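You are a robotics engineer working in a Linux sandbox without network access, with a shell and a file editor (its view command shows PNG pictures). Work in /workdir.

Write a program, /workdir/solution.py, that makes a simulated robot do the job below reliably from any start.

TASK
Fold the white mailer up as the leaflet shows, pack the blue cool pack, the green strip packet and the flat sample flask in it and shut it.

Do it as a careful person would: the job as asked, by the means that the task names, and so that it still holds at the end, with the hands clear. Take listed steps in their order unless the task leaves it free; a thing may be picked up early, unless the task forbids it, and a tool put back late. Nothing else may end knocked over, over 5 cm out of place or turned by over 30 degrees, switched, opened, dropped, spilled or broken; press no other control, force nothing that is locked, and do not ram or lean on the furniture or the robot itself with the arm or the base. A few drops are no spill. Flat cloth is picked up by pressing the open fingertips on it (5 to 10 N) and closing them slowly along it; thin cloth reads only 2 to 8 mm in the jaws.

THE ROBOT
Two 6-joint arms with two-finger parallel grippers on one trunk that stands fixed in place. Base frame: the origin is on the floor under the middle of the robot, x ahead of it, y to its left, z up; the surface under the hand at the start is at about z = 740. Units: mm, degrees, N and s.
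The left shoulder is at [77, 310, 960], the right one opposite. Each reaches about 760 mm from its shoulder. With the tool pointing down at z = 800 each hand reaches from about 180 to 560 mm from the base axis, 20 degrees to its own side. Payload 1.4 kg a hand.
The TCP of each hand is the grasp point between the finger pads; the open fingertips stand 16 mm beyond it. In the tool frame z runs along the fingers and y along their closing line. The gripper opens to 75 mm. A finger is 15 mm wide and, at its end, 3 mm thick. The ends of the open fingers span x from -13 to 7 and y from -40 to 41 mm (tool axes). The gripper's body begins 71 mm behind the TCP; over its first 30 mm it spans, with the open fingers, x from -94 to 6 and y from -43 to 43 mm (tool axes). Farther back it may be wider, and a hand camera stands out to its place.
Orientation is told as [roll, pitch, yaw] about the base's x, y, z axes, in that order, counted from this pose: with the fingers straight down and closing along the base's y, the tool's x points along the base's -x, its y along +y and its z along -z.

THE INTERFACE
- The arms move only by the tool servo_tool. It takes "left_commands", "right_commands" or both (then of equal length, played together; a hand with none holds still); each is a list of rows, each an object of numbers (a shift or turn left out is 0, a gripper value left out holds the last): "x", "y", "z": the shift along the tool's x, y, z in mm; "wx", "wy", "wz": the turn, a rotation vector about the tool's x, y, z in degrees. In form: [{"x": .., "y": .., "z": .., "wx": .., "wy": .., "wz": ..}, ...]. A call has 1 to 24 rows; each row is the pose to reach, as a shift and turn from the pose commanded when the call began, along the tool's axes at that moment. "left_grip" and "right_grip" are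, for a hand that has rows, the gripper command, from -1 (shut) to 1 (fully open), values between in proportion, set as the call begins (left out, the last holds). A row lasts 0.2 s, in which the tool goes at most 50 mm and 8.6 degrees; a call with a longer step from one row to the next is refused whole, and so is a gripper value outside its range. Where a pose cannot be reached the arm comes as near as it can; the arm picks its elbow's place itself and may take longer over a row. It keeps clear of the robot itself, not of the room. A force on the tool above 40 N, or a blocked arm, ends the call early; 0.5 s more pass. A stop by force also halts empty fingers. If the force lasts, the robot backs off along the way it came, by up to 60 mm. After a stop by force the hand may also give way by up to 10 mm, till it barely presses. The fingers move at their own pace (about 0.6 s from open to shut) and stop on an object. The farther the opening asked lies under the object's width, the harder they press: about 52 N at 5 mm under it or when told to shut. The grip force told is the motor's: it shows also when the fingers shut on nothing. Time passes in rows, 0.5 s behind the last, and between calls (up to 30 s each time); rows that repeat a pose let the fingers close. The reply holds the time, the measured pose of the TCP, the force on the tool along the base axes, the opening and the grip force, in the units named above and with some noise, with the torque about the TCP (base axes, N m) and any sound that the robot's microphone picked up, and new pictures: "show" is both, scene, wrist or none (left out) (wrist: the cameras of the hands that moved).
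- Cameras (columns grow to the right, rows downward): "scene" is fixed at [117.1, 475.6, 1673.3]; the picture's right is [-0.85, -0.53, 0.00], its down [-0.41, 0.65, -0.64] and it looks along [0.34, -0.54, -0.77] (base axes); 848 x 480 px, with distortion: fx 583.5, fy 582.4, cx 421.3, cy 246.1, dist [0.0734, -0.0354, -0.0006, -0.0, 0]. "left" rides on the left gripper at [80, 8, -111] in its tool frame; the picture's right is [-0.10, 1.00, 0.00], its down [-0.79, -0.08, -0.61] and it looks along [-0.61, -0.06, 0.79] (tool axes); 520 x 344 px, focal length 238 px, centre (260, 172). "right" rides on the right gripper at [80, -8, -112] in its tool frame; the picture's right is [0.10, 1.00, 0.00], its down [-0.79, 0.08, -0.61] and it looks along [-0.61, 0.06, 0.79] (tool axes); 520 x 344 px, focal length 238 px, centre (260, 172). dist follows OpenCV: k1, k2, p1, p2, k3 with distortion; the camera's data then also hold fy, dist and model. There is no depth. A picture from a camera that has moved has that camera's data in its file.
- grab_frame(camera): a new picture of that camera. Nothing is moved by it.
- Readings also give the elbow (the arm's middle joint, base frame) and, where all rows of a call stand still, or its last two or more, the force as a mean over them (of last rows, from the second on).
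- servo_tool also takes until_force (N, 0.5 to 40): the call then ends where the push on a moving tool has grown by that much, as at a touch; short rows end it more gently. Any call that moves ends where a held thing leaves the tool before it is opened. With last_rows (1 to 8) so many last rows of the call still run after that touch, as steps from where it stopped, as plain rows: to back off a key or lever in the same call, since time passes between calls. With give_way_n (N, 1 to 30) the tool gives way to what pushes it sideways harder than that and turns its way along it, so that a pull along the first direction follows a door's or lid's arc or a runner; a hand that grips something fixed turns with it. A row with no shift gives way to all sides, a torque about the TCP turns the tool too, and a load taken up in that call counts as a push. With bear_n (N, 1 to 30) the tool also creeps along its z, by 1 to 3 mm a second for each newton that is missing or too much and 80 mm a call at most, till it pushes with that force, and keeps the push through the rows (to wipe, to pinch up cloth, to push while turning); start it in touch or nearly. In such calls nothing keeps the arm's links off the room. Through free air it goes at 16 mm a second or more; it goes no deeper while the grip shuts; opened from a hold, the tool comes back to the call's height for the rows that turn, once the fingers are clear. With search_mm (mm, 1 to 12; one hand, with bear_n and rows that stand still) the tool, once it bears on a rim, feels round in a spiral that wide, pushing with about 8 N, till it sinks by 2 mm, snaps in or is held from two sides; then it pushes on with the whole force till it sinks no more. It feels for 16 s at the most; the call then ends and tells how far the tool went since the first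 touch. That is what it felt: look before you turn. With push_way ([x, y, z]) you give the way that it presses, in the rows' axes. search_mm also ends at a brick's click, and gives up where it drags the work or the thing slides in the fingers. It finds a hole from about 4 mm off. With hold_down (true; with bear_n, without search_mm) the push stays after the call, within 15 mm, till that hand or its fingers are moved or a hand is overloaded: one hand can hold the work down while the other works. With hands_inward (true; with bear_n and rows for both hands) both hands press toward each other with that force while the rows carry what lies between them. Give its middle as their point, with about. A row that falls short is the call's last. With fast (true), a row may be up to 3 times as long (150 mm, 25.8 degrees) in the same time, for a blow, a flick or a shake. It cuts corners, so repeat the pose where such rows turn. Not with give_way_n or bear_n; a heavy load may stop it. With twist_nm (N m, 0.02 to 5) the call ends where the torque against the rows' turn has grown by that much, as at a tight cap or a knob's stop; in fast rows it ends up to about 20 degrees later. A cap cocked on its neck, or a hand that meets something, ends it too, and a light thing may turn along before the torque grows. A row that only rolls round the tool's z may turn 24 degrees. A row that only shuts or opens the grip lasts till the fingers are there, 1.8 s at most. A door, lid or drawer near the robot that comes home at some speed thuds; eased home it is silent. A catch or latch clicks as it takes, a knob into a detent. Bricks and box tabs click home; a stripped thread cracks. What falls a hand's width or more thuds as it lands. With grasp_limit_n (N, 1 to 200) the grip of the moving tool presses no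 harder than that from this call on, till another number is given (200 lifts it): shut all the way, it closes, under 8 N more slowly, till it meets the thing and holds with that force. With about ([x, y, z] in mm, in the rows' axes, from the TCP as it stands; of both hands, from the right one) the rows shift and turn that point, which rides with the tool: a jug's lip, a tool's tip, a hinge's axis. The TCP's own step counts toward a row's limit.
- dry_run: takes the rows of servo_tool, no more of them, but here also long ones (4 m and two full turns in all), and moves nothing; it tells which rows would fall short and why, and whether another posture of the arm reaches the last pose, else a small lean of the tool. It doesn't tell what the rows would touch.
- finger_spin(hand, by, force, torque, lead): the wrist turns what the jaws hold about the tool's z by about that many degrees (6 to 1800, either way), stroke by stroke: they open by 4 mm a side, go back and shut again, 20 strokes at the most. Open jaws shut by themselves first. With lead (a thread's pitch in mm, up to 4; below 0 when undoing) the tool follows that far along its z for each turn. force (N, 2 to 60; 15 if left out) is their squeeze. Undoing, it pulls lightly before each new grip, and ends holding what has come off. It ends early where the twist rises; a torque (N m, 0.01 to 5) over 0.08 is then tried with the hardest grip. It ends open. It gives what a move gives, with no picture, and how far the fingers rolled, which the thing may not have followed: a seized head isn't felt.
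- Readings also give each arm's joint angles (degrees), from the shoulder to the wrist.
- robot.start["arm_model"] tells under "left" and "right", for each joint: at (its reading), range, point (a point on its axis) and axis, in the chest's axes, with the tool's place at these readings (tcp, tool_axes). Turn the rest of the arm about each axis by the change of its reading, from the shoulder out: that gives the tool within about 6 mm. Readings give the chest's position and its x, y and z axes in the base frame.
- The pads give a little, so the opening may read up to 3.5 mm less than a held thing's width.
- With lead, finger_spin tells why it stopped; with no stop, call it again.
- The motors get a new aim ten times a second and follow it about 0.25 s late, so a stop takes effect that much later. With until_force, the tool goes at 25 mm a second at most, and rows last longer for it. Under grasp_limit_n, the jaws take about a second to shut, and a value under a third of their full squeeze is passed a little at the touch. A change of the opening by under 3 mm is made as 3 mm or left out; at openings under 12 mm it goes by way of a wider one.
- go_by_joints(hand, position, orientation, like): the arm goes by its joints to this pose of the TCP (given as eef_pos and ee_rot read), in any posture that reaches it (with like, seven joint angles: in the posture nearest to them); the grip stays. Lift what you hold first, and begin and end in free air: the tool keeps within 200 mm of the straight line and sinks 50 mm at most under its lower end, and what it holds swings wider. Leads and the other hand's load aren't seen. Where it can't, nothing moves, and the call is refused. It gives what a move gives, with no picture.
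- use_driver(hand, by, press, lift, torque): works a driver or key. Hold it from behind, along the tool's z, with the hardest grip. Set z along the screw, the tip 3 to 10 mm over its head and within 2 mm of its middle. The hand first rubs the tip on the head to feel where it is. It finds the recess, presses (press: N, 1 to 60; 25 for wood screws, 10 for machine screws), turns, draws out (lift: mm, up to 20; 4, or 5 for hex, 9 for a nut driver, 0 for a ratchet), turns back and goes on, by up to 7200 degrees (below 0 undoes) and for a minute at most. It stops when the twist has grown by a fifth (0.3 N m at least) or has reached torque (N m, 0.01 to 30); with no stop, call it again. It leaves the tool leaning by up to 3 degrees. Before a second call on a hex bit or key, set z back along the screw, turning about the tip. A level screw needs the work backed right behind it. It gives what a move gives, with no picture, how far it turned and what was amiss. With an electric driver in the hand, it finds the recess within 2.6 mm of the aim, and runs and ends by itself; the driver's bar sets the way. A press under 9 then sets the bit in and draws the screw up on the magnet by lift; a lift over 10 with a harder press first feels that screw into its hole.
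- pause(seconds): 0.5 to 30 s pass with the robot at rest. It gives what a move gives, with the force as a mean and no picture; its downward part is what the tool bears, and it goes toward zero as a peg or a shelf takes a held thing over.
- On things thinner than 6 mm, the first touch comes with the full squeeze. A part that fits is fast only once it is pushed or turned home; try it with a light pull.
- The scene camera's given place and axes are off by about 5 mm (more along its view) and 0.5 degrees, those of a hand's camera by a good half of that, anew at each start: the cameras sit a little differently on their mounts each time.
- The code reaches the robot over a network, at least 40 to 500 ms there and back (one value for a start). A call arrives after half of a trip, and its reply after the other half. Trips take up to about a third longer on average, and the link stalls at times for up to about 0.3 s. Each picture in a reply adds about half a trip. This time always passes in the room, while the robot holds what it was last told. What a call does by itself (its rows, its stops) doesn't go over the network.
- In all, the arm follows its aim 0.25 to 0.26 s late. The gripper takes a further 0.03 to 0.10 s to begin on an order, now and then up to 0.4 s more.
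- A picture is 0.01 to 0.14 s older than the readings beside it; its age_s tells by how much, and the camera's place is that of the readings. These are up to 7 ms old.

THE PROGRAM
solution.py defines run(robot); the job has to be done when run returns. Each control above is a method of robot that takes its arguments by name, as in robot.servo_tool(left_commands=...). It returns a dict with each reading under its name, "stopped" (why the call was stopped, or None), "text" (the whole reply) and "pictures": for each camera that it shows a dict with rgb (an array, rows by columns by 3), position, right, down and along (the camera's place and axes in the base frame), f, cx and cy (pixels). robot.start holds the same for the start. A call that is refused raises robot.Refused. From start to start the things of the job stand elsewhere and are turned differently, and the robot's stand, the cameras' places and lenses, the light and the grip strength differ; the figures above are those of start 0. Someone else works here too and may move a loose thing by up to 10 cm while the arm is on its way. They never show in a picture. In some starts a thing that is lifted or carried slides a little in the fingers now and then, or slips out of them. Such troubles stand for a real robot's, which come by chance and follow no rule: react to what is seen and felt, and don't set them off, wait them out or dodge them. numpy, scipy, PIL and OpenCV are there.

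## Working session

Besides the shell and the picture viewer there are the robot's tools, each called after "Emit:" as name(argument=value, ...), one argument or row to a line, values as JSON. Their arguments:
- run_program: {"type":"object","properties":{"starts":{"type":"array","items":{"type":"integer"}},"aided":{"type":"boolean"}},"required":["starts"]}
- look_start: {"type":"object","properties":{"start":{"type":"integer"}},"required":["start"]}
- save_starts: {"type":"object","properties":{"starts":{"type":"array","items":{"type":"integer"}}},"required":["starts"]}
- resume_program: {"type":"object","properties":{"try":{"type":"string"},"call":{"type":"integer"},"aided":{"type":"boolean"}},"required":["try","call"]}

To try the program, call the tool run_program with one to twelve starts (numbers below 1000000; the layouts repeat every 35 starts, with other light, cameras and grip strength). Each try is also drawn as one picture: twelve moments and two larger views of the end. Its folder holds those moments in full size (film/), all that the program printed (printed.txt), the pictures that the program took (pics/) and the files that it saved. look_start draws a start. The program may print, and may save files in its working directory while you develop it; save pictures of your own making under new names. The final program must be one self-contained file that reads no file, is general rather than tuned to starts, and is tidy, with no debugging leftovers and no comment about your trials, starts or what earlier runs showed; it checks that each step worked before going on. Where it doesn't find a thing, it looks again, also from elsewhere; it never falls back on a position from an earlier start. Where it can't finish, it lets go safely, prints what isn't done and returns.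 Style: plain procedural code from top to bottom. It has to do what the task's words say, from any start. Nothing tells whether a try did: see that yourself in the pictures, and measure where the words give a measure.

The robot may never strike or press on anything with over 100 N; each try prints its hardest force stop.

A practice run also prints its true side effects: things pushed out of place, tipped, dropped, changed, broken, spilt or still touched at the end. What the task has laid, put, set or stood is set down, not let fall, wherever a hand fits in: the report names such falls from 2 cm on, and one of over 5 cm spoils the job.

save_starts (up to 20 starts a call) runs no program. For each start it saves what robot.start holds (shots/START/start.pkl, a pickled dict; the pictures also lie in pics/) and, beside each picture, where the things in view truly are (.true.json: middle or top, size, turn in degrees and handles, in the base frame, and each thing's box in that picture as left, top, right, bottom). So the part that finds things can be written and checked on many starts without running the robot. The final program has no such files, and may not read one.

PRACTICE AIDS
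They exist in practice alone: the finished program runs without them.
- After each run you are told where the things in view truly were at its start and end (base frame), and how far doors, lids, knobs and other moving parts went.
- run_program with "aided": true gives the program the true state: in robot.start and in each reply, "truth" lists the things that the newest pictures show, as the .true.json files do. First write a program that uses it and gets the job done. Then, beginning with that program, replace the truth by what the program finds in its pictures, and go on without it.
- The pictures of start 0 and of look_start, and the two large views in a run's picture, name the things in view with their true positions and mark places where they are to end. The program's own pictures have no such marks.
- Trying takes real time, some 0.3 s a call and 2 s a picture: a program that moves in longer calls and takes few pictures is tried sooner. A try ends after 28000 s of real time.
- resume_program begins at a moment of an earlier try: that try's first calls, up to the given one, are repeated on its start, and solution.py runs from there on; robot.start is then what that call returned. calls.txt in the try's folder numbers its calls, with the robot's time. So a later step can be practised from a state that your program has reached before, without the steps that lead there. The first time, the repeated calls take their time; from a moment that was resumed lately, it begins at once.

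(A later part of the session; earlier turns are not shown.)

```bash
cd /workdir/dev && sed -n 1060,1600p main.py
```

```text
    paths = np.array([spots @ rz(pose[2])[:2, :2].T + pose[:2] for pose in poses])
    short = poses[0] + .6 * vec(*(poses[-1] - poses[0])[:2], wrap(poses[-1][2] - poses[0][2]))
    slipped = (paths[-1] - short[:2]) @ rz(short[2])[:2, :2]
    stays = sample(inner, (slipped[None] + 300) / 4)[0] > 0
    chosen = {}
    for hand in NAME:
        far = np.linalg.norm(paths - shoulder(hand)[:2], axis=2).max(0)
        aside = (-hand * (paths[..., 1] - np.array(poses)[:, 1:2])).min(0)
        fit = stays & (paths[..., 0].min(0) > max(S.edge + 20, 255)) & (far < 610)
        if not fit.any():
            return None
        merit = np.minimum(aside, 140 + aside / 10) - np.maximum(far - 480, 0) / 4
        chosen[hand] = paths[:, np.argmax(np.where(fit, merit, -1e6))]
    return chosen if (chosen[LEFT] - chosen[RIGHT])[:, 1].min() > 175 else None


def plan_stroke(goal):
    """The poses and fingertip paths of the next stroke. Large turns are made well inside the table's edge."""
    spin = wrap(goal[2] - S.box[2]) * 1.3
    for most in (52, 42, 32, 20, 0):
        x = goal[0] + abs(spin) / 6 if abs(spin) <= most else max(goal[0], S.edge + 145)
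        end = vec(x, goal[1], S.box[2] + np.clip(spin, -most, most))
        count = int(max(abs(end[2] - S.box[2]) / 5, np.linalg.norm((end - S.box)[:2]) / 18)) + 2
        poses = [S.box] + [within_room(*pose) for pose in poses_between(S.box, end, count)[1:]]
        paths = press_paths(poses)
        if paths:
            return poses, paths
    raise Failed("the mailer lies out of reach")


def slide_blank():
    """Drags and turns the blank to where its walls can be raised, in strokes of two pressed fingertips."""
    x = within_room(415, 0, -32)[0]
    goal = within_room(x, 0, np.interp(x, (365, 415), (-22, -40)))
    for _ in range(12):
        locate(LEFT, RIGHT)
        if abs(wrap(goal[2] - S.box[2])) < 4 and np.linalg.norm((goal - S.box)[:2]) < 13:
            return
        poses, paths = plan_stroke(goal)
        landings, strokes = {}, {}
        for hand, path in paths.items():
            path = np.c_[path, np.full(len(path), TABLE + CARD)]
            landings[hand] = landing(way(path[0], easy(hand, path[0]), (0, 0, -10)))
            strokes[hand] = [way(b, easy(hand, b), (b - a) * 5.6 / (np.linalg.norm(b - a) + .1) - (0, 0, 10), step=70)
                             for a, b in zip(path, path[1:])]
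        move(landings, {hand: 0 for hand in NAME})
        S.box = poses[len(poses) * 3 // 4]
        move(strokes)
        move({hand: [raised(S.aim[hand], 0), raised(S.aim[hand], 50)] for hand in NAME})
    raise Failed("the mailer could not be slid into place")


def pinch(hand, least=1, most=4.5, dwell=0):
    """Shuts the jaws and checks by their opening what thickness of card they hold."""
    move({}, {hand: 0}, dwell=dwell)
    if not least < width(hand) < most:
        raise Failed("the jaws missed the card")


def front_grip(hand, x=55):
    return box_way((hand * x, -58, 35), rx(4) @ leaning(90 + 90 * hand, 35), step=25)


def lid_grip(hand, angle=90, lid=0):
    at = on_panel("lid", hand * 50, 200, {"back": angle, "lid": lid})
    return box_way(at, rx(angle + lid - 90) @ leaning(90 + 90 * hand, 45), step=35)


def lid_prop(hand, angle, lid, forward, press):
    """The hand that pinches the lid sets the back wall's angle and the lid's. The two would buckle under a push
    straight down, so it bears forward too."""
    w = shifted(lid_grip(hand, angle, lid), to_box(S.aim[hand].at)[0] - hand * 50, 0, 0)
    return pushing(w, 0, -forward, -press)


def flap_grip(hand, angle=0, lid=0):
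    at = on_panel("flap", hand * 45, 250, {"back": 90, "lid": lid, "flap": angle})
    return box_way(at, rx(lid + angle) @ leaning(90 + 90 * hand, 30), step=35)


def let_go(hand):
    """Opens a hand that holds the mailer and takes it to its lookout."""
    if hand in S.holds:
        clear = {lid_grip: 105, flap_grip: 60}.get(S.holds.pop(hand), 70)
        move({hand: [raised(S.aim[hand], 0)]}, {hand: 55}, dwell=1)
        move({hand: departure(hand, backed(S.aim[hand], clear))}, dwell=1)


def carry(hand, grip, x, yaw, *angle):
    """Takes the held mailer over the table to a pose."""
    goal, ways = within_room(x, 0, yaw), []
    for S.box in poses_between(S.box, goal, 1 + int(abs(wrap(goal[2] - S.box[2])) / 10)):
        ways.append(grip(hand, *angle))
    move({hand: ways[1:]})


def steady(hand, grip, x, yaw, press):
    """Has a hand pinch the mailer, set it at a pose and press it down; the other hand then looks where it is."""
    let_go(-hand)
    if S.holds.get(hand) is not grip:
        let_go(hand)
        locate(hand)
        w = grip(hand, *{lid_grip: [np.clip(S.folds["back"] + S.folds["lid"] / 2, 75, 95)], front_grip: [],
                         flap_grip: [np.clip(S.folds["flap"], 0, 25), np.clip(S.folds["lid"], 0, 48)]}[grip])
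        move({hand: approach(hand, backed(w, 105 if grip is lid_grip else 70), w)}, {hand: 72 if grip is flap_grip else 60})
        S.holds[hand] = grip
        pinch(hand)
    carry(hand, grip, x, yaw)
    S.folds.update({"front": 87} if grip is front_grip else {"back": 88, "lid": 2})
    if press:
        move({hand: [pushing(S.aim[hand], 0, 0, -press)]})
        locate(-hand)


def hold_lid(hand, x, yaw, angle, lid, forward):
    steady(hand, lid_grip, x, yaw, 3)
    move({hand: [lid_prop(hand, angle, lid, forward, 10)]})
    S.folds.update(back=angle, lid=lid)


def sweep(hand, name, way_at, angles, most):
    """Pushes a panel round its hinge in steps, each with the force that the last one took."""
    hinge = rz(S.box[2]) @ panel_frames(S.folds)[name][0] @ vec(*PANELS[name].axis, 0)
    for before, angle in zip(angles, angles[1:]):
        force = turn(hinge * (angle - before)) @ felt_force(hand)
        move({hand: [way_at(angle)._replace(force=force * min(1, most / (np.linalg.norm(force) + .01)))]})


# ---------------------------------------------------------------- the front and back walls
# Card springs back by nearly half, so each crease is bent well past its angle.

def prise_front():
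    """One fingertip stands behind the hinge, the other grips the wall's edge, and the hand tips over."""
    R, foot = leaning(90, 3, -90), (-30, -48, CARD)
    move({LEFT: landing(box_way(foot, R, (0, 0, -18), pad_of(R, 270, 75)))}, {LEFT: 75})
    move({}, {LEFT: 0}, grasp_limit_n=12)
    heel = pad_of(R, 270, width(LEFT))
    for angles in ((5, 10), (15,), (20,), (25,), (31,)):
        move({LEFT: [box_way(foot, rx(-angle) @ R, (0, 0, -18), heel, 12) for angle in angles]})
    move({LEFT: [raised(S.aim[LEFT], 0), raised(S.aim[LEFT], 60)]}, {LEFT: 75}, grasp_limit_n=200)
    S.folds["front"] += 7


def front_roll(angle, lift=0, press=0):
    at = on_panel("front", 25, -84, {"front": angle}) + (0, 0, lift)
    return box_way(at, leaning(90, 90 - angle, -90), (0, 0, -press), step=30)


def raise_front():
    """Prises the wall's edge off the table, slips a finger under it, pinches the wall and stands it up."""
    for _ in range(4):
        locate(LEFT, RIGHT)
        if S.folds["front"] > 13:
            break
        move({RIGHT: [home(RIGHT)]})
        for _ in range(1 if S.folds["front"] > 4 else 2):
            prise_front()
    else:
        raise Failed("the front wall's edge does not come up")
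    hold = box_way((20, 62, CARD), leaning(-40, 48, 90), (0, 0, -12))
    R, z = leaning(90, 55, -90), max(7, 63 * sin(S.folds["front"]) - 12)
    pad = pad_of(R, 90, 36)
    move({LEFT: landing(hold), RIGHT: landing(box_way((25, -132, z), R, point=pad))}, {LEFT: 0, RIGHT: 36})
    move({RIGHT: [box_way((25, -104, z), R, (0, 1, 0), pad, 12), box_way((25, -98, 22), R, (0, 1.5, 1.5), pad, 12)]})
    move({RIGHT: [box_way((25, -83, 10), R, (0, 2, 0), pad, 12)]})
    S.folds["front"] = 25
    move({RIGHT: [front_roll(35, press=5)]}, {RIGHT: 0})
    pinch(RIGHT)
    move({RIGHT: [front_roll(angle, press=5) for angle in (48, 61, 74, 88, 102)]})
    S.folds["front"] = 52
    move({RIGHT: [front_roll(75), front_roll(55)]})
    move({LEFT: [raised(hold, 0), raised(hold, 80), lookout(LEFT)], RIGHT: []}, {RIGHT: 40})
    move({RIGHT: [backed(S.aim[RIGHT], 55), home(RIGHT)]})


def front_overbend(angle, press=0):
    return box_way(on_panel("front", 5, -84, {"front": angle}), rx(90 - angle) @ leaning(0, 20), (0, 0, -press), step=40)


def crease_front():
    """Bends the front wall far over and waits, till it stays upright."""
    move({RIGHT: [home(RIGHT)]})
    locate(LEFT)
    w = front_overbend(np.clip(S.folds["front"], 62, 90))
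    move({LEFT: approach(LEFT, backed(w, 55), w)}, {LEFT: 50})
    pinch(LEFT)
    move({LEFT: [front_overbend(angle, np.interp(angle, (130, 155), (5, 11))) for angle in (75, 90, 105, 120, 134, 147)]})
    S.robot.pause(seconds=14)
    move({LEFT: [front_overbend(angle, 2) for angle in (134, 121, 108, 95)]})
    move({LEFT: [front_overbend(82)]}, {LEFT: 45}, dwell=1)
    move({LEFT: departure(LEFT, backed(S.aim[LEFT], 55))}, dwell=1)
    S.folds.update({("front ear", side): -9 for side in NAME}, front=85)
    locate(LEFT)
    if S.folds["front"] < 72:
        raise Failed("the front wall does not stay up")


def fork_way(angle):
    """The open jaws astride the lid's side, as it rises about the back wall's hinge."""
    heading, lean, x, y, above = (np.interp(angle, (0, 25, 50, 75), values) for values in (
        (-15, -25, -40, -45), (55, 68, 85, 90), (-60, -60, -55, -50), (244, 240, 220, 200), (20, -12, -4, -2)))
    force = rx(angle) @ vec(0, 0, np.interp(angle, (0, 20), (0, 1.5)))
    return box_way(on_panel("back", x, y, {"back": angle}, above), rx(angle) @ leaning(heading, lean, 90), force,
                   (0, 37.5, 16), 35)


def raise_back():
    """Tips the blank by its front wall, which lifts the lid; forks the lid and swings it up."""
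    locate(LEFT, RIGHT)
    under = shifted(fork_way(0), 0, 0, -6)
    beside = shifted(under, -72, 20, 10)
    move({LEFT: [raised(beside, 70, 70)], RIGHT: [raised(front_roll(87), 70, 70), front_roll(87)]}, {LEFT: 75, RIGHT: 45})
    pinch(RIGHT)
    move({RIGHT: [front_roll(63, 5), front_roll(40, 12)], LEFT: [beside]})
    move({LEFT: [under]})
    move({RIGHT: [front_roll(83)]})
    move({RIGHT: [S.aim[RIGHT], raised(S.aim[RIGHT], 60)]}, {RIGHT: 40})
    hold, R = box_way((-5, -7, CARD), leaning(90, 18, -90), (0, 0, -13)), leaning(90, 14, -90)
    move({RIGHT: [box_way((-5, -20, 85), R, step=70), box_way((-5, -10, 40), R), *landing(hold)[1:]]}, {RIGHT: 0})
    move({LEFT: [fork_way(angle) for angle in (15, 25, 38, 50)]})
    move({LEFT: [fork_way(62), fork_way(75), lid_grip(LEFT)]})
    pinch(LEFT)
    S.holds[LEFT], S.folds["back"] = lid_grip, 90
    move({LEFT: [pushing(lid_grip(LEFT, 93), 0, 0, -5)]})
    move({RIGHT: [raised(hold, 0), box_way((5, -15, 60), leaning(90, 18, -90)),
                  box_way((70, -90, 150), leaning(90, 25, -90)), lookout(RIGHT)]})


def crease_back():
    """Bends the back wall far over by the lid and waits, till it stays upright."""
    hold_lid(LEFT, 440, -70, 92, 0, 2)
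    for _ in range(2):
        locate(RIGHT)
        if S.folds["back"] > 82 and S.folds["lid"] < 11:
            break
        move({LEFT: [lid_prop(LEFT, 95, -3, 2, 10)]})
    for angles in ((102, 113), (124, 135), (141, 145)):
        move({LEFT: [lid_prop(LEFT, angle, -5, np.interp(angle, (102, 135), (3, 0)), 10) for angle in angles]})
    S.robot.pause(seconds=14)
    move({LEFT: [pushing(lid_grip(LEFT, angle), 0, 0, -2) for angle in (135, 120, 105, 90)]})
    pinch(LEFT)


# ---------------------------------------------------------------- the ears and the side walls

def back_ear_way(side, angle):
    at = on_panel(("back ear", side), side * 128, 70, {**S.folds, ("back ear", side): angle}, -5)
    R = leaning(90 + side * np.interp(angle, (0, 60), (75, 60)), 60, -side * 90)
    return box_way((at[0], at[1], 16), R, step=25)


def fold_back_ear(side):
    """One hand holds the wall by the lid; a finger of the other pushes the ear flat against it."""
    hold_lid(-side, 395, -90 + 10 * side, 81, 2, 1.5)
    w = back_ear_way(side, -50)
    move({side: approach(side, backed(w, 70), w)}, {side: 0})
    sweep(side, ("back ear", side), lambda angle: back_ear_way(side, angle),
          (-50, -10, 25, 60, 95, 125, 150, 170, 180, 180), 6)
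    S.robot.pause(seconds=2)
    ways = [back_ear_way(side, angle) for angle in (130, 95, 70)]
    move({side: departure(side, *ways, raised(backed(ways[-1], 70), 20))})
    S.folds["back ear", side] = 90


def front_ear_way(side, angle):
    x, R = side * np.interp(angle, (30, 90), (138, 127)), leaning(90 + 90 * side, 35)
    at = on_panel(("front ear", side), x, -80, {**S.folds, ("front ear", side): angle}, -5)
    return box_way(at, R, point=pad_of(R, -90, 60), step=25)


def fold_front_ear(side):
    """One hand holds the wall; the other pushes the ear round and squeezes it against the wall."""
    steady(-side, front_grip, 400, -90, 8)
    w = front_ear_way(side, -45)
    move({side: approach(side, raised(w, 70), w)}, {side: 60})
    sweep(side, ("front ear", side), lambda angle: front_ear_way(side, angle), (-45, -10, 25, 60, 95, 125), 5)
    move({side: [front_grip(side, 66)]}, {side: 0}, dwell=2)
    squeezed = width(side)
    move({side: [front_grip(side, 70)]}, {side: 40})
    move({side: departure(side, raised(S.aim[side], 70))})
    if squeezed < 3.5:
        raise Failed("the ear was not between the jaws")
    S.folds["front ear", side] = 90


def side_way(side, out, y, z, lean, cone, opening=0, force=(0, 0), step=25):
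    """The tip of the finger on the outside of a side strip; its place and force count outward and up."""
    R = ry(side * lean) @ leaning(90, cone)
    return box_way((side * out, y, z), R, (side * force[0], 0, force[1]), pad_of(R, 90 + 90 * side, -opening), step)


def press_side(side, force):
    w = box_way((side * 94, -8, 66), rx(8) @ leaning(90 + 90 * side, 5), (0, 0, -force))
    move({side: [box_way((side * 96, -60, 105), leaning(90 + 90 * side, 5)), *landing(w, 30)]}, {side: 30}, dwell=2)
    move({side: [raised(w, 0), raised(w, 30), box_way((side * 130, -50, 130), leaning(90 + 90 * side, 20))]})


def strip_way(side, angle):
    out, z = 98 + 100 * cos(angle) + 4 * sin(angle), 100 * sin(angle)
    return side_way(side, out, 15 - angle / 5, z, 55 - angle / 12, 5 + angle / 5)


def raise_strip(side):
    """One hand lifts the mailer by its lid; the other slips a finger under the side strip and stands it up."""
    hold_lid(-side, 400, -88, 90, -5, 2.5)
    held = S.aim[-side]
    lifted = raised(held, 36, 15)._replace(R=turn(rz(S.box[2]) @ vec(0, -side * 6, 0)) @ held.R)
    beside = [side_way(side, 255, 15, 60, 55, 5), side_way(side, 250, 15, 6, 55, 5)]
    move({-side: [raised(held, 0), lifted], side: approach(side, *beside)}, {side: 0})
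    move({side: [side_way(side, 203, 15, 6, 55, 5, step=15)]})
    move({-side: [raised(held, 0, 15), pushing(held, 0, -.5, -5), held]})
    sweep(side, ("outer", side), lambda angle: strip_way(side, angle), (3, 20, 45), 6)
    for lid in (-12, -20, -20):
        sweep(side, ("outer", side), lambda angle: strip_way(side, angle), (45, 70, 93), 4)
        if side * to_box(point_now(side))[0] < 108:
            return
        move({side: [strip_way(side, 50)], -side: [lid_prop(-side, 88, lid, 2.5, 8)]})
    raise Failed("the side strip catches on the wing")


def over_way(side, angle):
    """The open jaws astride the upright strip, the outer one bending its upper part inward."""
    return side_way(side, 93 - 42 * sin(angle), -4, 66 + 42 * cos(angle),
                    np.interp(angle, (45, 115), (45, 22)), np.interp(angle, (5, 90), (25, 33)), 66)


def roll_side(side):
    """Raises a side strip, bends it over the ears, squeezes it against itself and pushes its two tabs home."""
    raise_strip(side)
    S.heard = ""
    move({side: [side_way(side, 95, -4, 103, 45, 25, 66)._replace(force=felt_force(side))]}, {side: 66}, dwell=1)
    sweep(side, ("outer", side), lambda angle: over_way(side, angle), (5, 25, 45), 7)
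    if not S.folds["inner", -side]:
        move({-side: [lid_prop(-side, 96, -2, 3, 8)]})
    sweep(side, ("outer", side), lambda angle: over_way(side, angle), (45, 65, 90, 112), 7)
    for out, z, lean, opening in ((62, 38, 10, 45), (74, 26, 0, 32)):
        move({side: [side_way(side, out, 0, z, lean, 35, opening, (1, -3))]}, {side: opening})
    move({side: [side_way(side, 80, 0, 16, -7, 35, 28)]}, {side: 26})
    move({side: [side_way(side, 89, 0, 16, -7, 35, 15)]}, {side: 13}, dwell=3)
    move({side: [side_way(side, 89, 0, 16, -7, 35, 15, (0, -5))]}, {side: 0}, grasp_limit_n=7, dwell=1)
    move({side: [side_way(side, 90, 0, 6, -7, 35, 17, (0, -12), 10)]}, dwell=1)
    move({side: [side_way(side, 82, 0, 16, 0, 35, 28)], -side: [lid_prop(-side, 90, -2, 1.5, 8)]}, {side: 30},
         grasp_limit_n=200)
    move({side: [side_way(side, 82, y, z, 0, 35, 28, step=45) for y, z in ((0, 95), (-65, 105))]})
    press_side(side, 18)
    move({side: [lookout(side)]})
    if S.heard.count("click") < 2:
        raise Failed("the side wall's tabs did not click home")
    S.folds.update({(name, side): 90 for name in ("outer", "top", "inner")}, front=90, back=90)


# ---------------------------------------------------------------- the lid

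def wing_way(side, angle):
    x, R = side * np.interp(angle, (30, 90), (131, 122)), leaning(90 + 90 * side, 42)
    at = on_panel(("wing", side), x, 178, {"back": 90, ("wing", side): angle}, -5)
    return box_way(at, R, point=pad_of(R, 90, 60), step=25)


def fold_wing(side):
    """One hand holds the lid; the other pushes the wing round and squeezes it against the lid."""
    if side == RIGHT:
        hold_lid(LEFT, 380, -90, 90, 0, 1)
    else:
        steady(RIGHT, flap_grip, 380, -90, 10)
    w = wing_way(side, -30)
    move({side: approach(side, shifted(w, side * 55, -30, 50), shifted(w, side * 50, 0, 10), w)}, {side: 60})
    sweep(side, ("wing", side), lambda angle: wing_way(side, angle), (-30, -5, 25, 60, 95, 125), 5)
    squeeze = box_way((side * 56, 54, 128), leaning(90 + 90 * side, 42), step=25)
    move({side: [squeeze]}, {side: 0}, dwell=8)
    squeezed = width(side)
    move({}, {side: 60})
    move({side: departure(side, backed(squeeze, 95))})
    if squeezed < 3.5:
        raise Failed("the wing was not between the jaws")
    S.folds["wing", side] = 93


def wall_hold():
    """A finger of the left hand laid across the top of the left wall."""
    return box_way((-91, -26, 65.6), leaning(-90 - S.box[2], 62), (0, 0, -14), (7, 0, 16))


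def crease_flap():
    """While the left hand holds the box down, the right bends the flap over and waits."""
    steady(RIGHT, flap_grip, 420, -120, 8)
    hold = wall_hold()
    move({LEFT: landing(hold, 40), RIGHT: [flap_grip(RIGHT)]}, {LEFT: 0})
    for angles in ((15, 30, 45), (60, 75), (88, 98)):
        move({RIGHT: [pushing(flap_grip(RIGHT, angle, -angle / 8), 0, 1, -6) for angle in angles]})
    S.robot.pause(seconds=4)
    move({RIGHT: [pushing(flap_grip(RIGHT, angle), 0, 0, -2) for angle in (80, 65, 50)]})
    pinch(RIGHT)
    move({LEFT: departure(LEFT, raised(hold, 0), raised(hold, 50))}, {LEFT: 0})
    carry(RIGHT, flap_grip, 400, -90, 48)
    S.folds["flap"] = 45
    let_go(RIGHT)


def tuck_way(lid, flap, lag, opening, press=0):
    """The front finger of the open jaws on the back of the flap. It bears backward too, or the lid would run away."""
    R = rx(max(lid - lag, -11)) @ leaning(180, 32)
    at = on_panel("flap", 18, 261, {"back": 90, "lid": lid, "flap": flap}, -4)
    return box_way(at, R, (0, .3 * press, -press), pad_of(R, 90, opening), 20)


def angles_in_jaws():
    """The lid's angle and the flap's, as told by the two right fingertips that touch them."""
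    tips = [to_box(point_now(RIGHT, (0, side * width(RIGHT) / 2, 16))) - (0, 0, 3) for side in NAME]
    front, rear = sorted(tips, key=lambda tip: tip[1])
    lid = atan(56.5 - rear[1], rear[2] - 64)
    crease = on_panel("lid", 0, 221.5, {"back": 90, "lid": lid})
    return lid, atan(crease[1] - front[1], front[2] - crease[2]) % 360 - lid + 2


def squeeze_flap():
    """Takes the crease between lid and flap into the right jaws and shuts them till the flap leans well inward.
    Returns the lid's angle."""
    lid, flap = min(S.folds["lid"], 48), np.clip(S.folds["flap"], 40, 65)
    start = tuck_way(lid, flap - 18, 8, 58)
    waiting = raised(shifted(shutting_way(70, 0), -80, 0, 0), 60, 70)
    move({RIGHT: [box_way((130, 20, 245), leaning(180, 42), step=70), raised(start, 20, 45), start], LEFT: [waiting]},
         {LEFT: 0, RIGHT: 58})
    for more, flap, lag, opening, press in ((2, 58, 10, 58, 0), (5, 74, 13, 58, .5), (9, 87, 17, 58, 2), (13, 94, 25, 49, 4)):
        move({RIGHT: [tuck_way(lid + more, flap, lag, opening, press)]}, {RIGHT: opening})
    for flap, opening in ((101, 45), (109, 41.5), (117, 38), (123, 34.5)):
        move({RIGHT: [tuck_way(angles_in_jaws()[0] + 3, flap, 27, opening, 5.5)]}, {RIGHT: opening})
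        if angles_in_jaws()[1] > 113:
            return angles_in_jaws()[0]
    raise Failed("the flap slips out of the jaws")


def swung(w, angle):
    """A waypoint turned about the lid's hinge."""
    M, pivot = turn(rz(S.box[2]) @ vec(angle, 0, 0)), from_box(on_panel("back", 0, 117, {"back": 90}))
    return w._replace(at=pivot + M @ (w.at - pivot), R=M @ w.R)


def shutting_way(lid, press):
    """The left fingertips on top of the lid, near its front edge."""
    at = on_panel("lid", -52, 198, {"back": 90, "lid": lid}, -1.3)
    return box_way(at, leaning(0, 43), (0, 0, -press), (7, 0, 16), 20)


def tuck_flap():
    """The right hand squeezes the flap under the lid and lowers it behind the front wall; the left presses the lid down."""
    locate(LEFT, RIGHT)
    if S.folds["flap"] < 25:
        raise Failed("the flap does not stay bent")
    lid = squeeze_flap()
    held = way(point_now(RIGHT), S.aim[RIGHT].R, step=20)
    move({RIGHT: [pushing(swung(held, angle - lid), 0, .7, -5.3) for angle in np.linspace(lid, 72, 8)[1:]]})
    move({LEFT: [raised(shutting_way(70, 0), 15, 70), shutting_way(78, 0), shutting_way(79, 5)]})
    move({RIGHT: [backed(S.aim[RIGHT], 5, 10), backed(S.aim[RIGHT], 45, 20)], LEFT: [shutting_way(80, 6)]},
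         {RIGHT: width(RIGHT) + 8})
    move({RIGHT: departure(RIGHT, raised(shifted(S.aim[RIGHT], 40, 0, 0), 40)), LEFT: [shutting_way(90, 12)]})
    S.robot.pause(seconds=25)
    S.folds.update(lid=86, flap=95)
    move({LEFT: departure(LEFT, raised(S.aim[LEFT], 3, 20), raised(S.aim[LEFT], 60))}, dwell=1)


def stands_open():
    locate(LEFT, RIGHT)
    return S.folds["lid"] < 65 or any(map(shows_in_box, SIZE))


def close_lid():
    if S.folds["flap"] and not stands_open():
        return
    if S.folds["flap"] < 32:
        crease_flap()
    tuck_flap()
    if stands_open():
        raise Failed("the flap did not go in")


def press_lid():
    w = box_way((5, -38, 65.6), leaning(170, 15), (0, 0, -10))
    move({LEFT: [home(LEFT)]})
    move({RIGHT: [raised(w, 60, 70), raised(w, 20, 20), raised(w, 0, 12), w]}, {RIGHT: 0}, dwell=1)
    S.robot.pause(seconds=8)
    move({RIGHT: departure(RIGHT, raised(w, 0), raised(w, 60))}, dwell=3)
    S.folds.update(lid=88, flap=92)
    if stands_open() or S.folds["lid"] < 80:
        raise Failed("the lid does not stay shut")


# ---------------------------------------------------------------- the job

STEPS = (("find the mailer", survey), ("find the things to pack", find_items),
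         *((f"lay the {name} aside", clear_away, name) for name in SIZE),
         ("slide the blank into place", slide_blank),
         ("raise the front wall", raise_front), ("crease the front wall", crease_front),
         ("raise the back wall", raise_back), ("crease the back wall", crease_back),
         ("fold the right back ear", fold_back_ear, RIGHT), ("fold the left front ear", fold_front_ear, LEFT),
         ("fold the right front ear", fold_front_ear, RIGHT), ("fold the left back ear", fold_back_ear, LEFT),
         ("roll the left side wall", roll_side, LEFT), ("roll the right side wall", roll_side, RIGHT),
         ("turn the box for packing", set_for_packing), *((f"pack the {name}", pack, name) for name in SIZE),
         ("fold the right wing", fold_wing, RIGHT), ("fold the left wing", fold_wing, LEFT),
         ("tuck the flap in", close_lid), ("press the lid shut", press_lid))


def withdraw():
    """Opens both hands and takes them out of whatever they are in. A stop leaves in doubt what the arms were
    last told, so that is taken afresh from where they come to rest."""
    S.holds.clear()
    for hand in NAME:
        w = S.aim[hand]
        low = point_now(hand)[2] < TABLE + 215
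        for ways, grips in (([raised(w, 0)] * 2, {hand: max(width(hand) + 10, 35)}),
                            ([backed(w, 90 * low)], {}), (departure(hand, backed(w, 90 * low))[1:], {})):
            try:
                move({hand: ways}, grips, dwell=1, grasp_limit_n=200)
            except Failed as trouble:
                print(f"While withdrawing the {NAME[hand]} hand: {trouble}")
        S.command[hand] = chain(hand, read_joints(hand) + FRICTION * S.drift[hand])[:2]


def attempt(what, step, *arguments):
    for _ in range(3):
        try:
            step(*arguments)
            return True
        except (Failed, S.robot.Refused) as trouble:
            print(f"Could not {what}: {trouble}")
            withdraw()
    return False


def run(robot):
    begin(robot)
    for k, step in enumerate(STEPS):
        if not attempt(*step):
            print("Not done:", "; ".join(what for what, *_ in STEPS[k:]))
            return
    print("The mailer is folded, packed and shut.")
```

```bash
cd /workdir/dev && cat harness.py && cat dry.py && cat build.py && cat r.py
```

```text
# ================================================================ dev harness
import os, pickle, glob, time, re, traceback
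np.set_printoptions(precision=1, suppress=True, linewidth=200)
ORDER = ['front wall', 'back wall', 'lid', 'tuck flap'] + [s + ' ' + n for s in ('left', 'right') for n in ('front ear', 'back ear', 'outer wall', 'wall top', 'inner wall', 'lid wing')]
SHORT = ['F', 'B', 'Lid', 'Tk'] + [s + n for s in 'lr' for n in ('fe', 'be', 'O', 'T', 'I', 'W')]
KEYS = ['front', 'back', 'lid', 'flap'] + [(n, s) for s in (-1, 1) for n in ('front ear', 'back ear', 'outer', 'top', 'inner', 'wing')]
D = SimpleNamespace(n=0, T={}, t=0, f=None, t0=time.time(), verbose=True, strict=True, fits=[], score=0, seen={})
START = int((re.findall(r'start(\d+)', os.getcwd()) or [0])[-1])


def log(*a):
    print(f'[{D.n} {D.t:.0f}s]', *a, file=D.f, flush=True)


def tbox():
    m = D.T['white mailer']
    return vec(*m['centre'][:2], m['yaw'])


def tfolds():
    return {k: D.T['white mailer ' + n]['now'] for k, n in zip(KEYS, ORDER) if 'white mailer ' + n in D.T}


def tline():
    if 'white mailer' not in D.T:
        return ''
    m = D.T['white mailer']
    return f"box {m['centre'][0]:.0f} {m['centre'][1]:.0f} {m['yaw']:.0f}" + (f" tilt{m['tilt']}" if m['tilt'] else '') + ' ' + ' '.join(
        f"{k}={D.T['white mailer ' + n]['now']:.0f}" for k, n in zip(SHORT, ORDER) if 'white mailer ' + n in D.T and abs(D.T['white mailer ' + n]['now']) > 1.5)


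def tip_line(h):
    M = rz(-S.box[2])
    return f"{'LR'[h > 0]} aim{to_box(S.aim[h].at + S.aim[h].R @ (TIP - S.aim[h].point)).round().astype(int)} tip{to_box(point_now(h)).round().astype(int)} f{(M @ felt_force(h)).round().astype(int)} w{width(h):.0f}" + (f" g{S.reply[NAME[h] + '_grip_force']:.0f}" if width(h) > 8 and S.reply[NAME[h] + '_grip_force'] > 2 else '')


def items_moved():
    out = []
    for n in TNAME.values():
        if n in D.T:
            now = vec(*D.T[n]['centre'], D.T[n]['yaw'], D.T[n]['tilt'])
            if np.abs(now - D.seen.setdefault(n, now)).max() > 2:
                out.append(f"{n.split()[-1]}@{now.astype(int)}")
                D.seen[n] = now
    return out


class Proxy:
    def __init__(s, robot):
        s.robot, s.start, s.Refused = robot, robot.start, robot.Refused
        s.note(robot.start)

    def note(s, r):
        for t in r.get('truth') or []:
            D.T[t['name']] = t
        D.t = r.get('t', D.t)

    def __getattr__(s, name):
        def call(**kw):
            r = getattr(s.robot, name)(**kw)
            D.n += 1
            s.note(r)
            if name == 'servo_tool':
                S.reply = r
                snd = [l[:200] for l in r['text'].split('\n') if re.search('sound|heard|click|thud|short', l)]
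                if D.verbose or r['stopped'] or snd:
                    log(*[tip_line(h) for h in NAME if NAME[h] + '_commands' in kw], '|', tline(), *snd, *items_moved(), *(['STOP ' + r['stopped'][:80]] if r['stopped'] else []))
            return r
        return call


def keep():
    os.makedirs('st', exist_ok=True)
    d = {k: v for k, v in S.__dict__.items() if k not in ('robot', 'shots')}
    d['reply'] = {k: v for k, v in S.reply.items() if k != 'pictures'}
    d['aim'] = {h: tuple(w) for h, w in S.aim.items()}
    d['holds'] = {h: g.__name__ for h, g in S.holds.items()}
    pickle.dump((d, D.T), open(f'st/{D.n}.pkl', 'wb'))


def setup(robot, res=None):
    D.f = open('log.txt', 'w')
    if res:
        d, D.T = pickle.load(open(glob.glob(f'/workdir/runs/{res[0]}')[0] + f'/st/{res[1]}.pkl', 'rb'))
        S.__dict__.update(d)
        S.aim = {h: Way(*w) for h, w in S.aim.items()}
        S.holds = {h: globals()[g] for h, g in S.holds.items()}
        D.n = res[1]
        S.robot = Proxy(robot)
    else:
        begin(Proxy(robot))


def scene(tag=''):
    if not DRY: S.robot.grab_frame(camera='scene')


_fit = fit_mailer


def fit_mailer(shot, loose=None, *a, **kw):
    before = S.box.copy()
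    p0 = shot_chain(shot)[0]
    st = pickle.dumps(dict(n=D.n, shot=tuple(shot._replace(rgb=shot.rgb.astype(np.uint8), contrast=None, table=None)), loose=loose, kw=kw, tone=S.tone, box=S.box, folds=S.folds, offset=S.offset, play=S.play, mount=S.mount, doubt=S.doubt,
        tbox=tbox() if 'white mailer' in D.T else None, tfolds=tfolds()))
    os.makedirs('fits', exist_ok=True); open(f'fits/{D.n:03d}_{len(D.fits):03d}.pkl', 'wb').write(st); D.fits.append(0)
    n = _fit(shot, loose, *a, **kw)
    e = S.box - tbox() if 'white mailer' in D.T else S.box
    log('FIT', 'LR'[shot.hand > 0], f'{D.score:.2f}', n, 'dbox', (S.box - before).round().astype(int), 'err', vec(e[0], e[1], wrap(e[2])).round().astype(int), 'dtcp', (shot_chain(shot)[0] - p0).round().astype(int),
        *[f'{k}={S.folds[k]:.0f}/{tfolds().get(k)}' for k in loose or {}])
    return n


_match = match_mailer


def match_mailer(shots, loose, starts):
    r = _match(shots, loose, starts)
    D.score = r[1]
    if len(starts) > 5 or r[1] < .7: log('MATCH', len(starts), r[0], f'{r[1]:.2f}')
    return r


_search = search


def search(*a):
    r = _search(*a)
    D.score = r[0]
    return r


_spot = spot
TNAME = {'cool pack': 'blue cool pack', 'strip packet': 'green strip packet', 'flask': 'flat sample flask'}


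def spot(name, *a):
    D.score = 0
    ok = _spot(name, *a)
    t = D.T.get(TNAME[name])
    log('SPOT', name, ok, f'{D.score:.2f}', S.items.get(name), 'true', t and (t['centre'], wrap(2 * (t['yaw'] + 90 * (t['size'][1] > t['size'][0]))) / 2))
    return ok


_withdraw = withdraw


def withdraw():
    log('FAILED', traceback.format_exc().strip().split('\n')[-1][:200], tline())
    scene()
    _withdraw()


DRY = False
RESUME, FIRST, LAST, SCENES = None, 0, 99, True


def run(robot):
    setup(robot, RESUME)
    for k, step in enumerate(STEPS):
        if FIRST <= k <= LAST:
            ok = attempt(*step)
            if SCENES and k > 4: scene()
            keep()
            log('STEP', k, step[0], 'ok' if ok else 'GAVE UP', f'real {time.time() - D.t0:.0f}s', tline(), *([f'edge {S.edge:.0f} back', S.back[90:211:15]] if k == 0 and ok else []))
            if not ok:
                return
# runs the steps against a fake robot that follows commands exactly: slips in the code, joint limits, clearances.  dry.py START EDGE BACK [v] [first step]
import sys,os,pickle,json,numpy as np
N,EDGE,BACK=map(int,sys.argv[1:4]); V=len(sys.argv)>4
os.makedirs(f'/tmp/dry_start{N}',exist_ok=True); os.chdir(f'/tmp/dry_start{N}'); sys.path.insert(0,'/workdir'); sys.path.insert(0,'/workdir/dev')
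import solution as M, geo
from scipy.spatial.transform import Rotation as Ro
from scipy.spatial import cKDTree
T={}
for c in ('scene','left','right'):
    j=json.load(open(f'/workdir/shots/{N}/pics/000_{c}.true.json'))
    for t in (j if isinstance(j,list) else j.get('things',j)): T.setdefault(t['name'],t)
AIM={}; LASTAIM={}
_cf=M.command_for
def command_for(h,w):
    r=_cf(h,w); AIM[h,tuple(r[0].round(2))]=w; return r
M.command_for=command_for
class Fake:
    Refused=RuntimeError
    def __init__(s):
        s.start=pickle.load(open(f'/workdir/shots/{N}/start.pkl','rb')); s.start.pop('truth',None); s.r=dict(s.start); s.r['text']=''; s.r['stopped']=None; s.t=0; s.cmd=None
    def servo_tool(s,**k):
        rows=len(k.get('left_commands') or k['right_commands']); worst={}; gap=(999,); hits={}
        fr=sys._getframe(4); where=f'{fr.f_code.co_name}:{fr.f_lineno}'
        for i in range(rows):
            now={}
            for h,n in M.NAME.items():
                p,R=s.cmd[h]
                if n+'_commands' in k:
                    r=k[n+'_commands'][i]; p,R=p+R@[r['x'],r['y'],r['z']],R@M.turn([r['wx'],r['wy'],r['wz']])
                    q,m=M.way_joints(h,M.way(p,R,point=(0,0,0)))
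                    if m<worst.get(n,(3,))[0]: worst[n]=(round(m),i+1,q.round().astype(int))
                now[h]=p,R; LASTAIM[h]=AIM.get((h,tuple(p.round(2))),LASTAIM.get(h,M.S.aim[h]))
            if not V and np.linalg.norm(now[1][0]-now[-1][0])>300: continue
            C={h:geo.handpts(h,LASTAIM[h],s.r[M.NAME[h]+'_width'])[0] for h in now}
            if np.linalg.norm(now[1][0]-now[-1][0])<420:
                Tr=cKDTree(np.concatenate([v[::3] for v in C[1].values()]))
                gap=min([gap]+[(round(Tr.query(v[::3],distance_upper_bound=60)[0].min().clip(0,999)),i+1,kk) for kk,v in C[-1].items()])
            if V and rows>3:
                for h,n in M.NAME.items():
                    if n+'_commands' not in k or h in M.S.holds and 'let_go' not in where: continue
                    for part,P in C[h].items():
                        if part[0]!='f' and P[:,2].min()<765: hits.setdefault(f'{n[0]}:{part}/table',[]).append((round(P[:,2].min()-740),i+1))
                        B=(P[::2]-M.from_box((0,0,0)))@M.rz(M.S.box[2])
                        for name,(R,p) in M.panel_frames(M.S.folds).items():
                            if abs(R[2,2]-1)<2e-2 and abs(p[2])<8: continue
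                            L=(B-p)@R; o=M.PANELS[name].outline; L=L[(np.abs(L[:,2]-1.3)<12)&(L[:,:2]>o.min(0)-10).all(1)&(L[:,:2]<o.max(0)+10).all(1)]
                            if len(L):
                                d=np.hypot(geo.polydist(L,o),np.maximum(0,np.abs(L[:,2]-1.3)-1.3)).min()
                                if d<9: hits.setdefault(f'{n[0]}:{part[0]}/{geo.nm(name)}',[]).append((round(d),i+1))
        s.cmd=now; s.r=dict(s.r)
        if worst or gap[0]<20 or hits: print(where,f'({rows})',worst or '',f'gap {gap}' if gap[0]<20 else '',*[f'{a}={min(b)[0]}@{b[0][1]}-{b[-1][1]}' for a,b in hits.items()])
        for h,n in M.NAME.items():
            if n+'_commands' in k:
                w=M.S.aim[h]; p,R=M.chain(h,M.way_joints(h,w)[0]-M.joint_error(h))[:2]
                s.r[n+'_eef_pos']=p; s.r[n+'_ee_rot']=Ro.from_matrix(R@M.DOWN).as_euler('xyz',degrees=True)
                if n+'_grip' in k:
                    s.r[n+'_width']=(k[n+'_grip']+1)*37.5
                    if k[n+'_grip']==-1: s.r[n+'_width']={10:lambda:M.SIZE[fr.f_locals['name']][1],12:lambda:68}.get(k.get('grasp_limit_n'),lambda:4)()
        s.t+=rows*.2+.7; s.r['t']=s.t; s.r['text']='click'; s.r['stopped']=None; return s.r
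    def grab_frame(s,camera): s.t+=.8; return {'pictures':s.start['pictures']}
    def pause(s,seconds): s.t+=seconds; return s.r
M.fit_mailer=lambda *a,**k: 200
def search_mailer(shot,reach,*a): return 1,(M.vec(*T['white mailer']['centre'][:2],T['white mailer']['yaw']) if reach==240 else M.S.box)
M.match_mailer=lambda shots,loose,starts:(starts[0],1); M.search_mailer=search_mailer; M.find_mount=lambda s: None
def spot(name,*a):
    t=T.get(M.TNAME[name],dict(centre=(329,-542),yaw=44,size=(2,1))); M.S.items.setdefault(name,M.vec(*t['centre'][:2],t['yaw']+90*(t['size'][1]>t['size'][0]))); return True
M.spot=spot
SEEN=set()
def in_box(n):
    r=n in SEEN; SEEN.add(n); return r and M.S.folds['lid']<65
M.shows_in_box=in_box
def map_table(s):
    M.S.edge=EDGE; M.S.back=np.where(np.abs(M.MAP_Y)<230,BACK,1000); M.S.room=np.minimum((M.MAP_X-EDGE)[:,None],500-np.abs(M.MAP_Y))
M.map_table=map_table
_setup=M.setup
def setup(robot,res=None):
    _setup(robot,None); robot.cmd=dict(M.S.command)
M.setup=setup; M.DRY=True; M.FIRST=0; M.keep=lambda:0
if os.environ.get('LAST'): M.LAST=int(os.environ['LAST'])
f=Fake(); M.run(f); print(N,'sim time',round(f.t),'calls',M.D.n,M.S.items.values() if M.LAST<9 else '')
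import sys
src=open('/workdir/dev/main.py').read()
if len(sys.argv)>1:
    src+=open('/workdir/dev/harness.py').read()+'\n\n'+(open(sys.argv[1]).read() if sys.argv[1].endswith('.py') else sys.argv[1])+'\n'
compile(src,'s','exec'); open('/workdir/solution.py','w').write(src)
RESUME=('059_start40',369); FIRST=22; LAST=22
def attempt(what, step, *arguments):
    try: step(*arguments); return True
    except Failed as e: log('FAILED', e); return False
```

```bash
cd /workdir/dev && python dry.py 3 140 605 2>&1 | tail -30; python dry.py 19 365 860 2>&1 | tail -30; cat /tmp/dry_start19/log.txt | grep STEP | tail -4; cat sm.py sr.py lg.py
```

```text
crease_front:1244 (8) {'left': (2, 6, array([ 67,  59,  56,  68, 124,  37]))} 
3 sim time 594 calls 395 
squeeze_flap:1481 (6) {'right': (3, 5, array([ 26,  53,  30,  79,  58, -60]))} 
squeeze_flap:1484 (2) {'right': (1, 1, array([ 27,  59,  26,  84,  59, -59]))} 
19 sim time 618 calls 409 
[351 506s] STEP 20 fold the right wing ok real 17s 
[368 528s] STEP 21 fold the left wing ok real 18s 
[402 597s] STEP 22 tuck the flap in ok real 21s 
[409 616s] STEP 23 press the lid shut ok real 21s 
# summary of a run: failures and last step per start
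import sys,glob,re
for d in sorted(glob.glob(f'/workdir/runs/{sys.argv[1]}_*')):
    L=open(d+'/log.txt').read().split('\n'); print('==',d.split('/')[-1])
    steps=[l for l in L if ' STEP ' in l]; k=-1
    for l in L:
        m=re.search(r'STEP (\d+)',l)
        if m: k=int(m.group(1))
        if 'FAILED' in l or 'MATCH' in l: print(f'  s{k+1}',re.sub(r'<run_path>.Failed: | \(the readings.*?(?= box|$)| box.*','',l)[:120])
    if steps: print('  last',re.sub(r' [lr](fe|be|O)=\d+','',steps[-1])[:170])
# compact view of side rolls: RUN_startS lo hi
import sys,re,glob
f=glob.glob(f'/workdir/runs/{sys.argv[1]}/log.txt')[0]; lo,hi=int(sys.argv[2]),int(sys.argv[3]); keys=sys.argv[4].split(',')
for l in open(f):
    m=re.match(r'\[(\d+) ',l)
    if not m or not lo<=int(m.group(1))<=hi: continue
    l=re.sub(r'\[ +','[',re.sub(r' +',' ',l.rstrip()))
    if '| box' in l:
        a,b=l.split('| box'); now=dict(re.findall(r'(\w+)=(-?\d+)',b)); a=re.sub(r'^\[(\d+) \d+s\]',r'\1',a).replace('aim','').replace(' tip','>')
        print(a+'|'+re.match(r'( -?\d+){3}( tilt\d+)?',b).group(0),' '.join(now.get(k,'0') for k in keys),*re.findall(r'click|STOP.{40}',b))
    else: print(l[:150])
# prints a run's log, showing only the folds that changed
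import sys,re,glob
f=glob.glob(f'/workdir/runs/{sys.argv[1]}*/log.txt')[0]; lo=int(sys.argv[2]) if len(sys.argv)>2 else 0; hi=int(sys.argv[3]) if len(sys.argv)>3 else 1e9
last={}
for l in open(f):
    l=re.sub(r'\[ +','[',re.sub(r' +',' ',l.rstrip())); m=re.match(r'\[(\d+) ',l)
    if '| box' in l:
        a,b=l.split('| box'); now=dict(re.findall(r'(\w+)=(-?\d+)',b)); rest=re.sub(r' \w+=-?\d+','',b)
        ch=[f'{k}={now.get(k,0)}' for k in {**now,**last} if abs(int(now.get(k,0))-int(last.get(k,0)))>1]
        for c in ch: last[c.split('=')[0]]=c.split('=')[1]
        l=a+'|'+rest+' '+' '.join(ch)
    if not m or lo<=int(m.group(1))<=hi: print(l[:260])
```

```bash
cd /workdir/dev && cp main.py main_067.py && python build.py "LAST=99"
```

```text
(no output)
```

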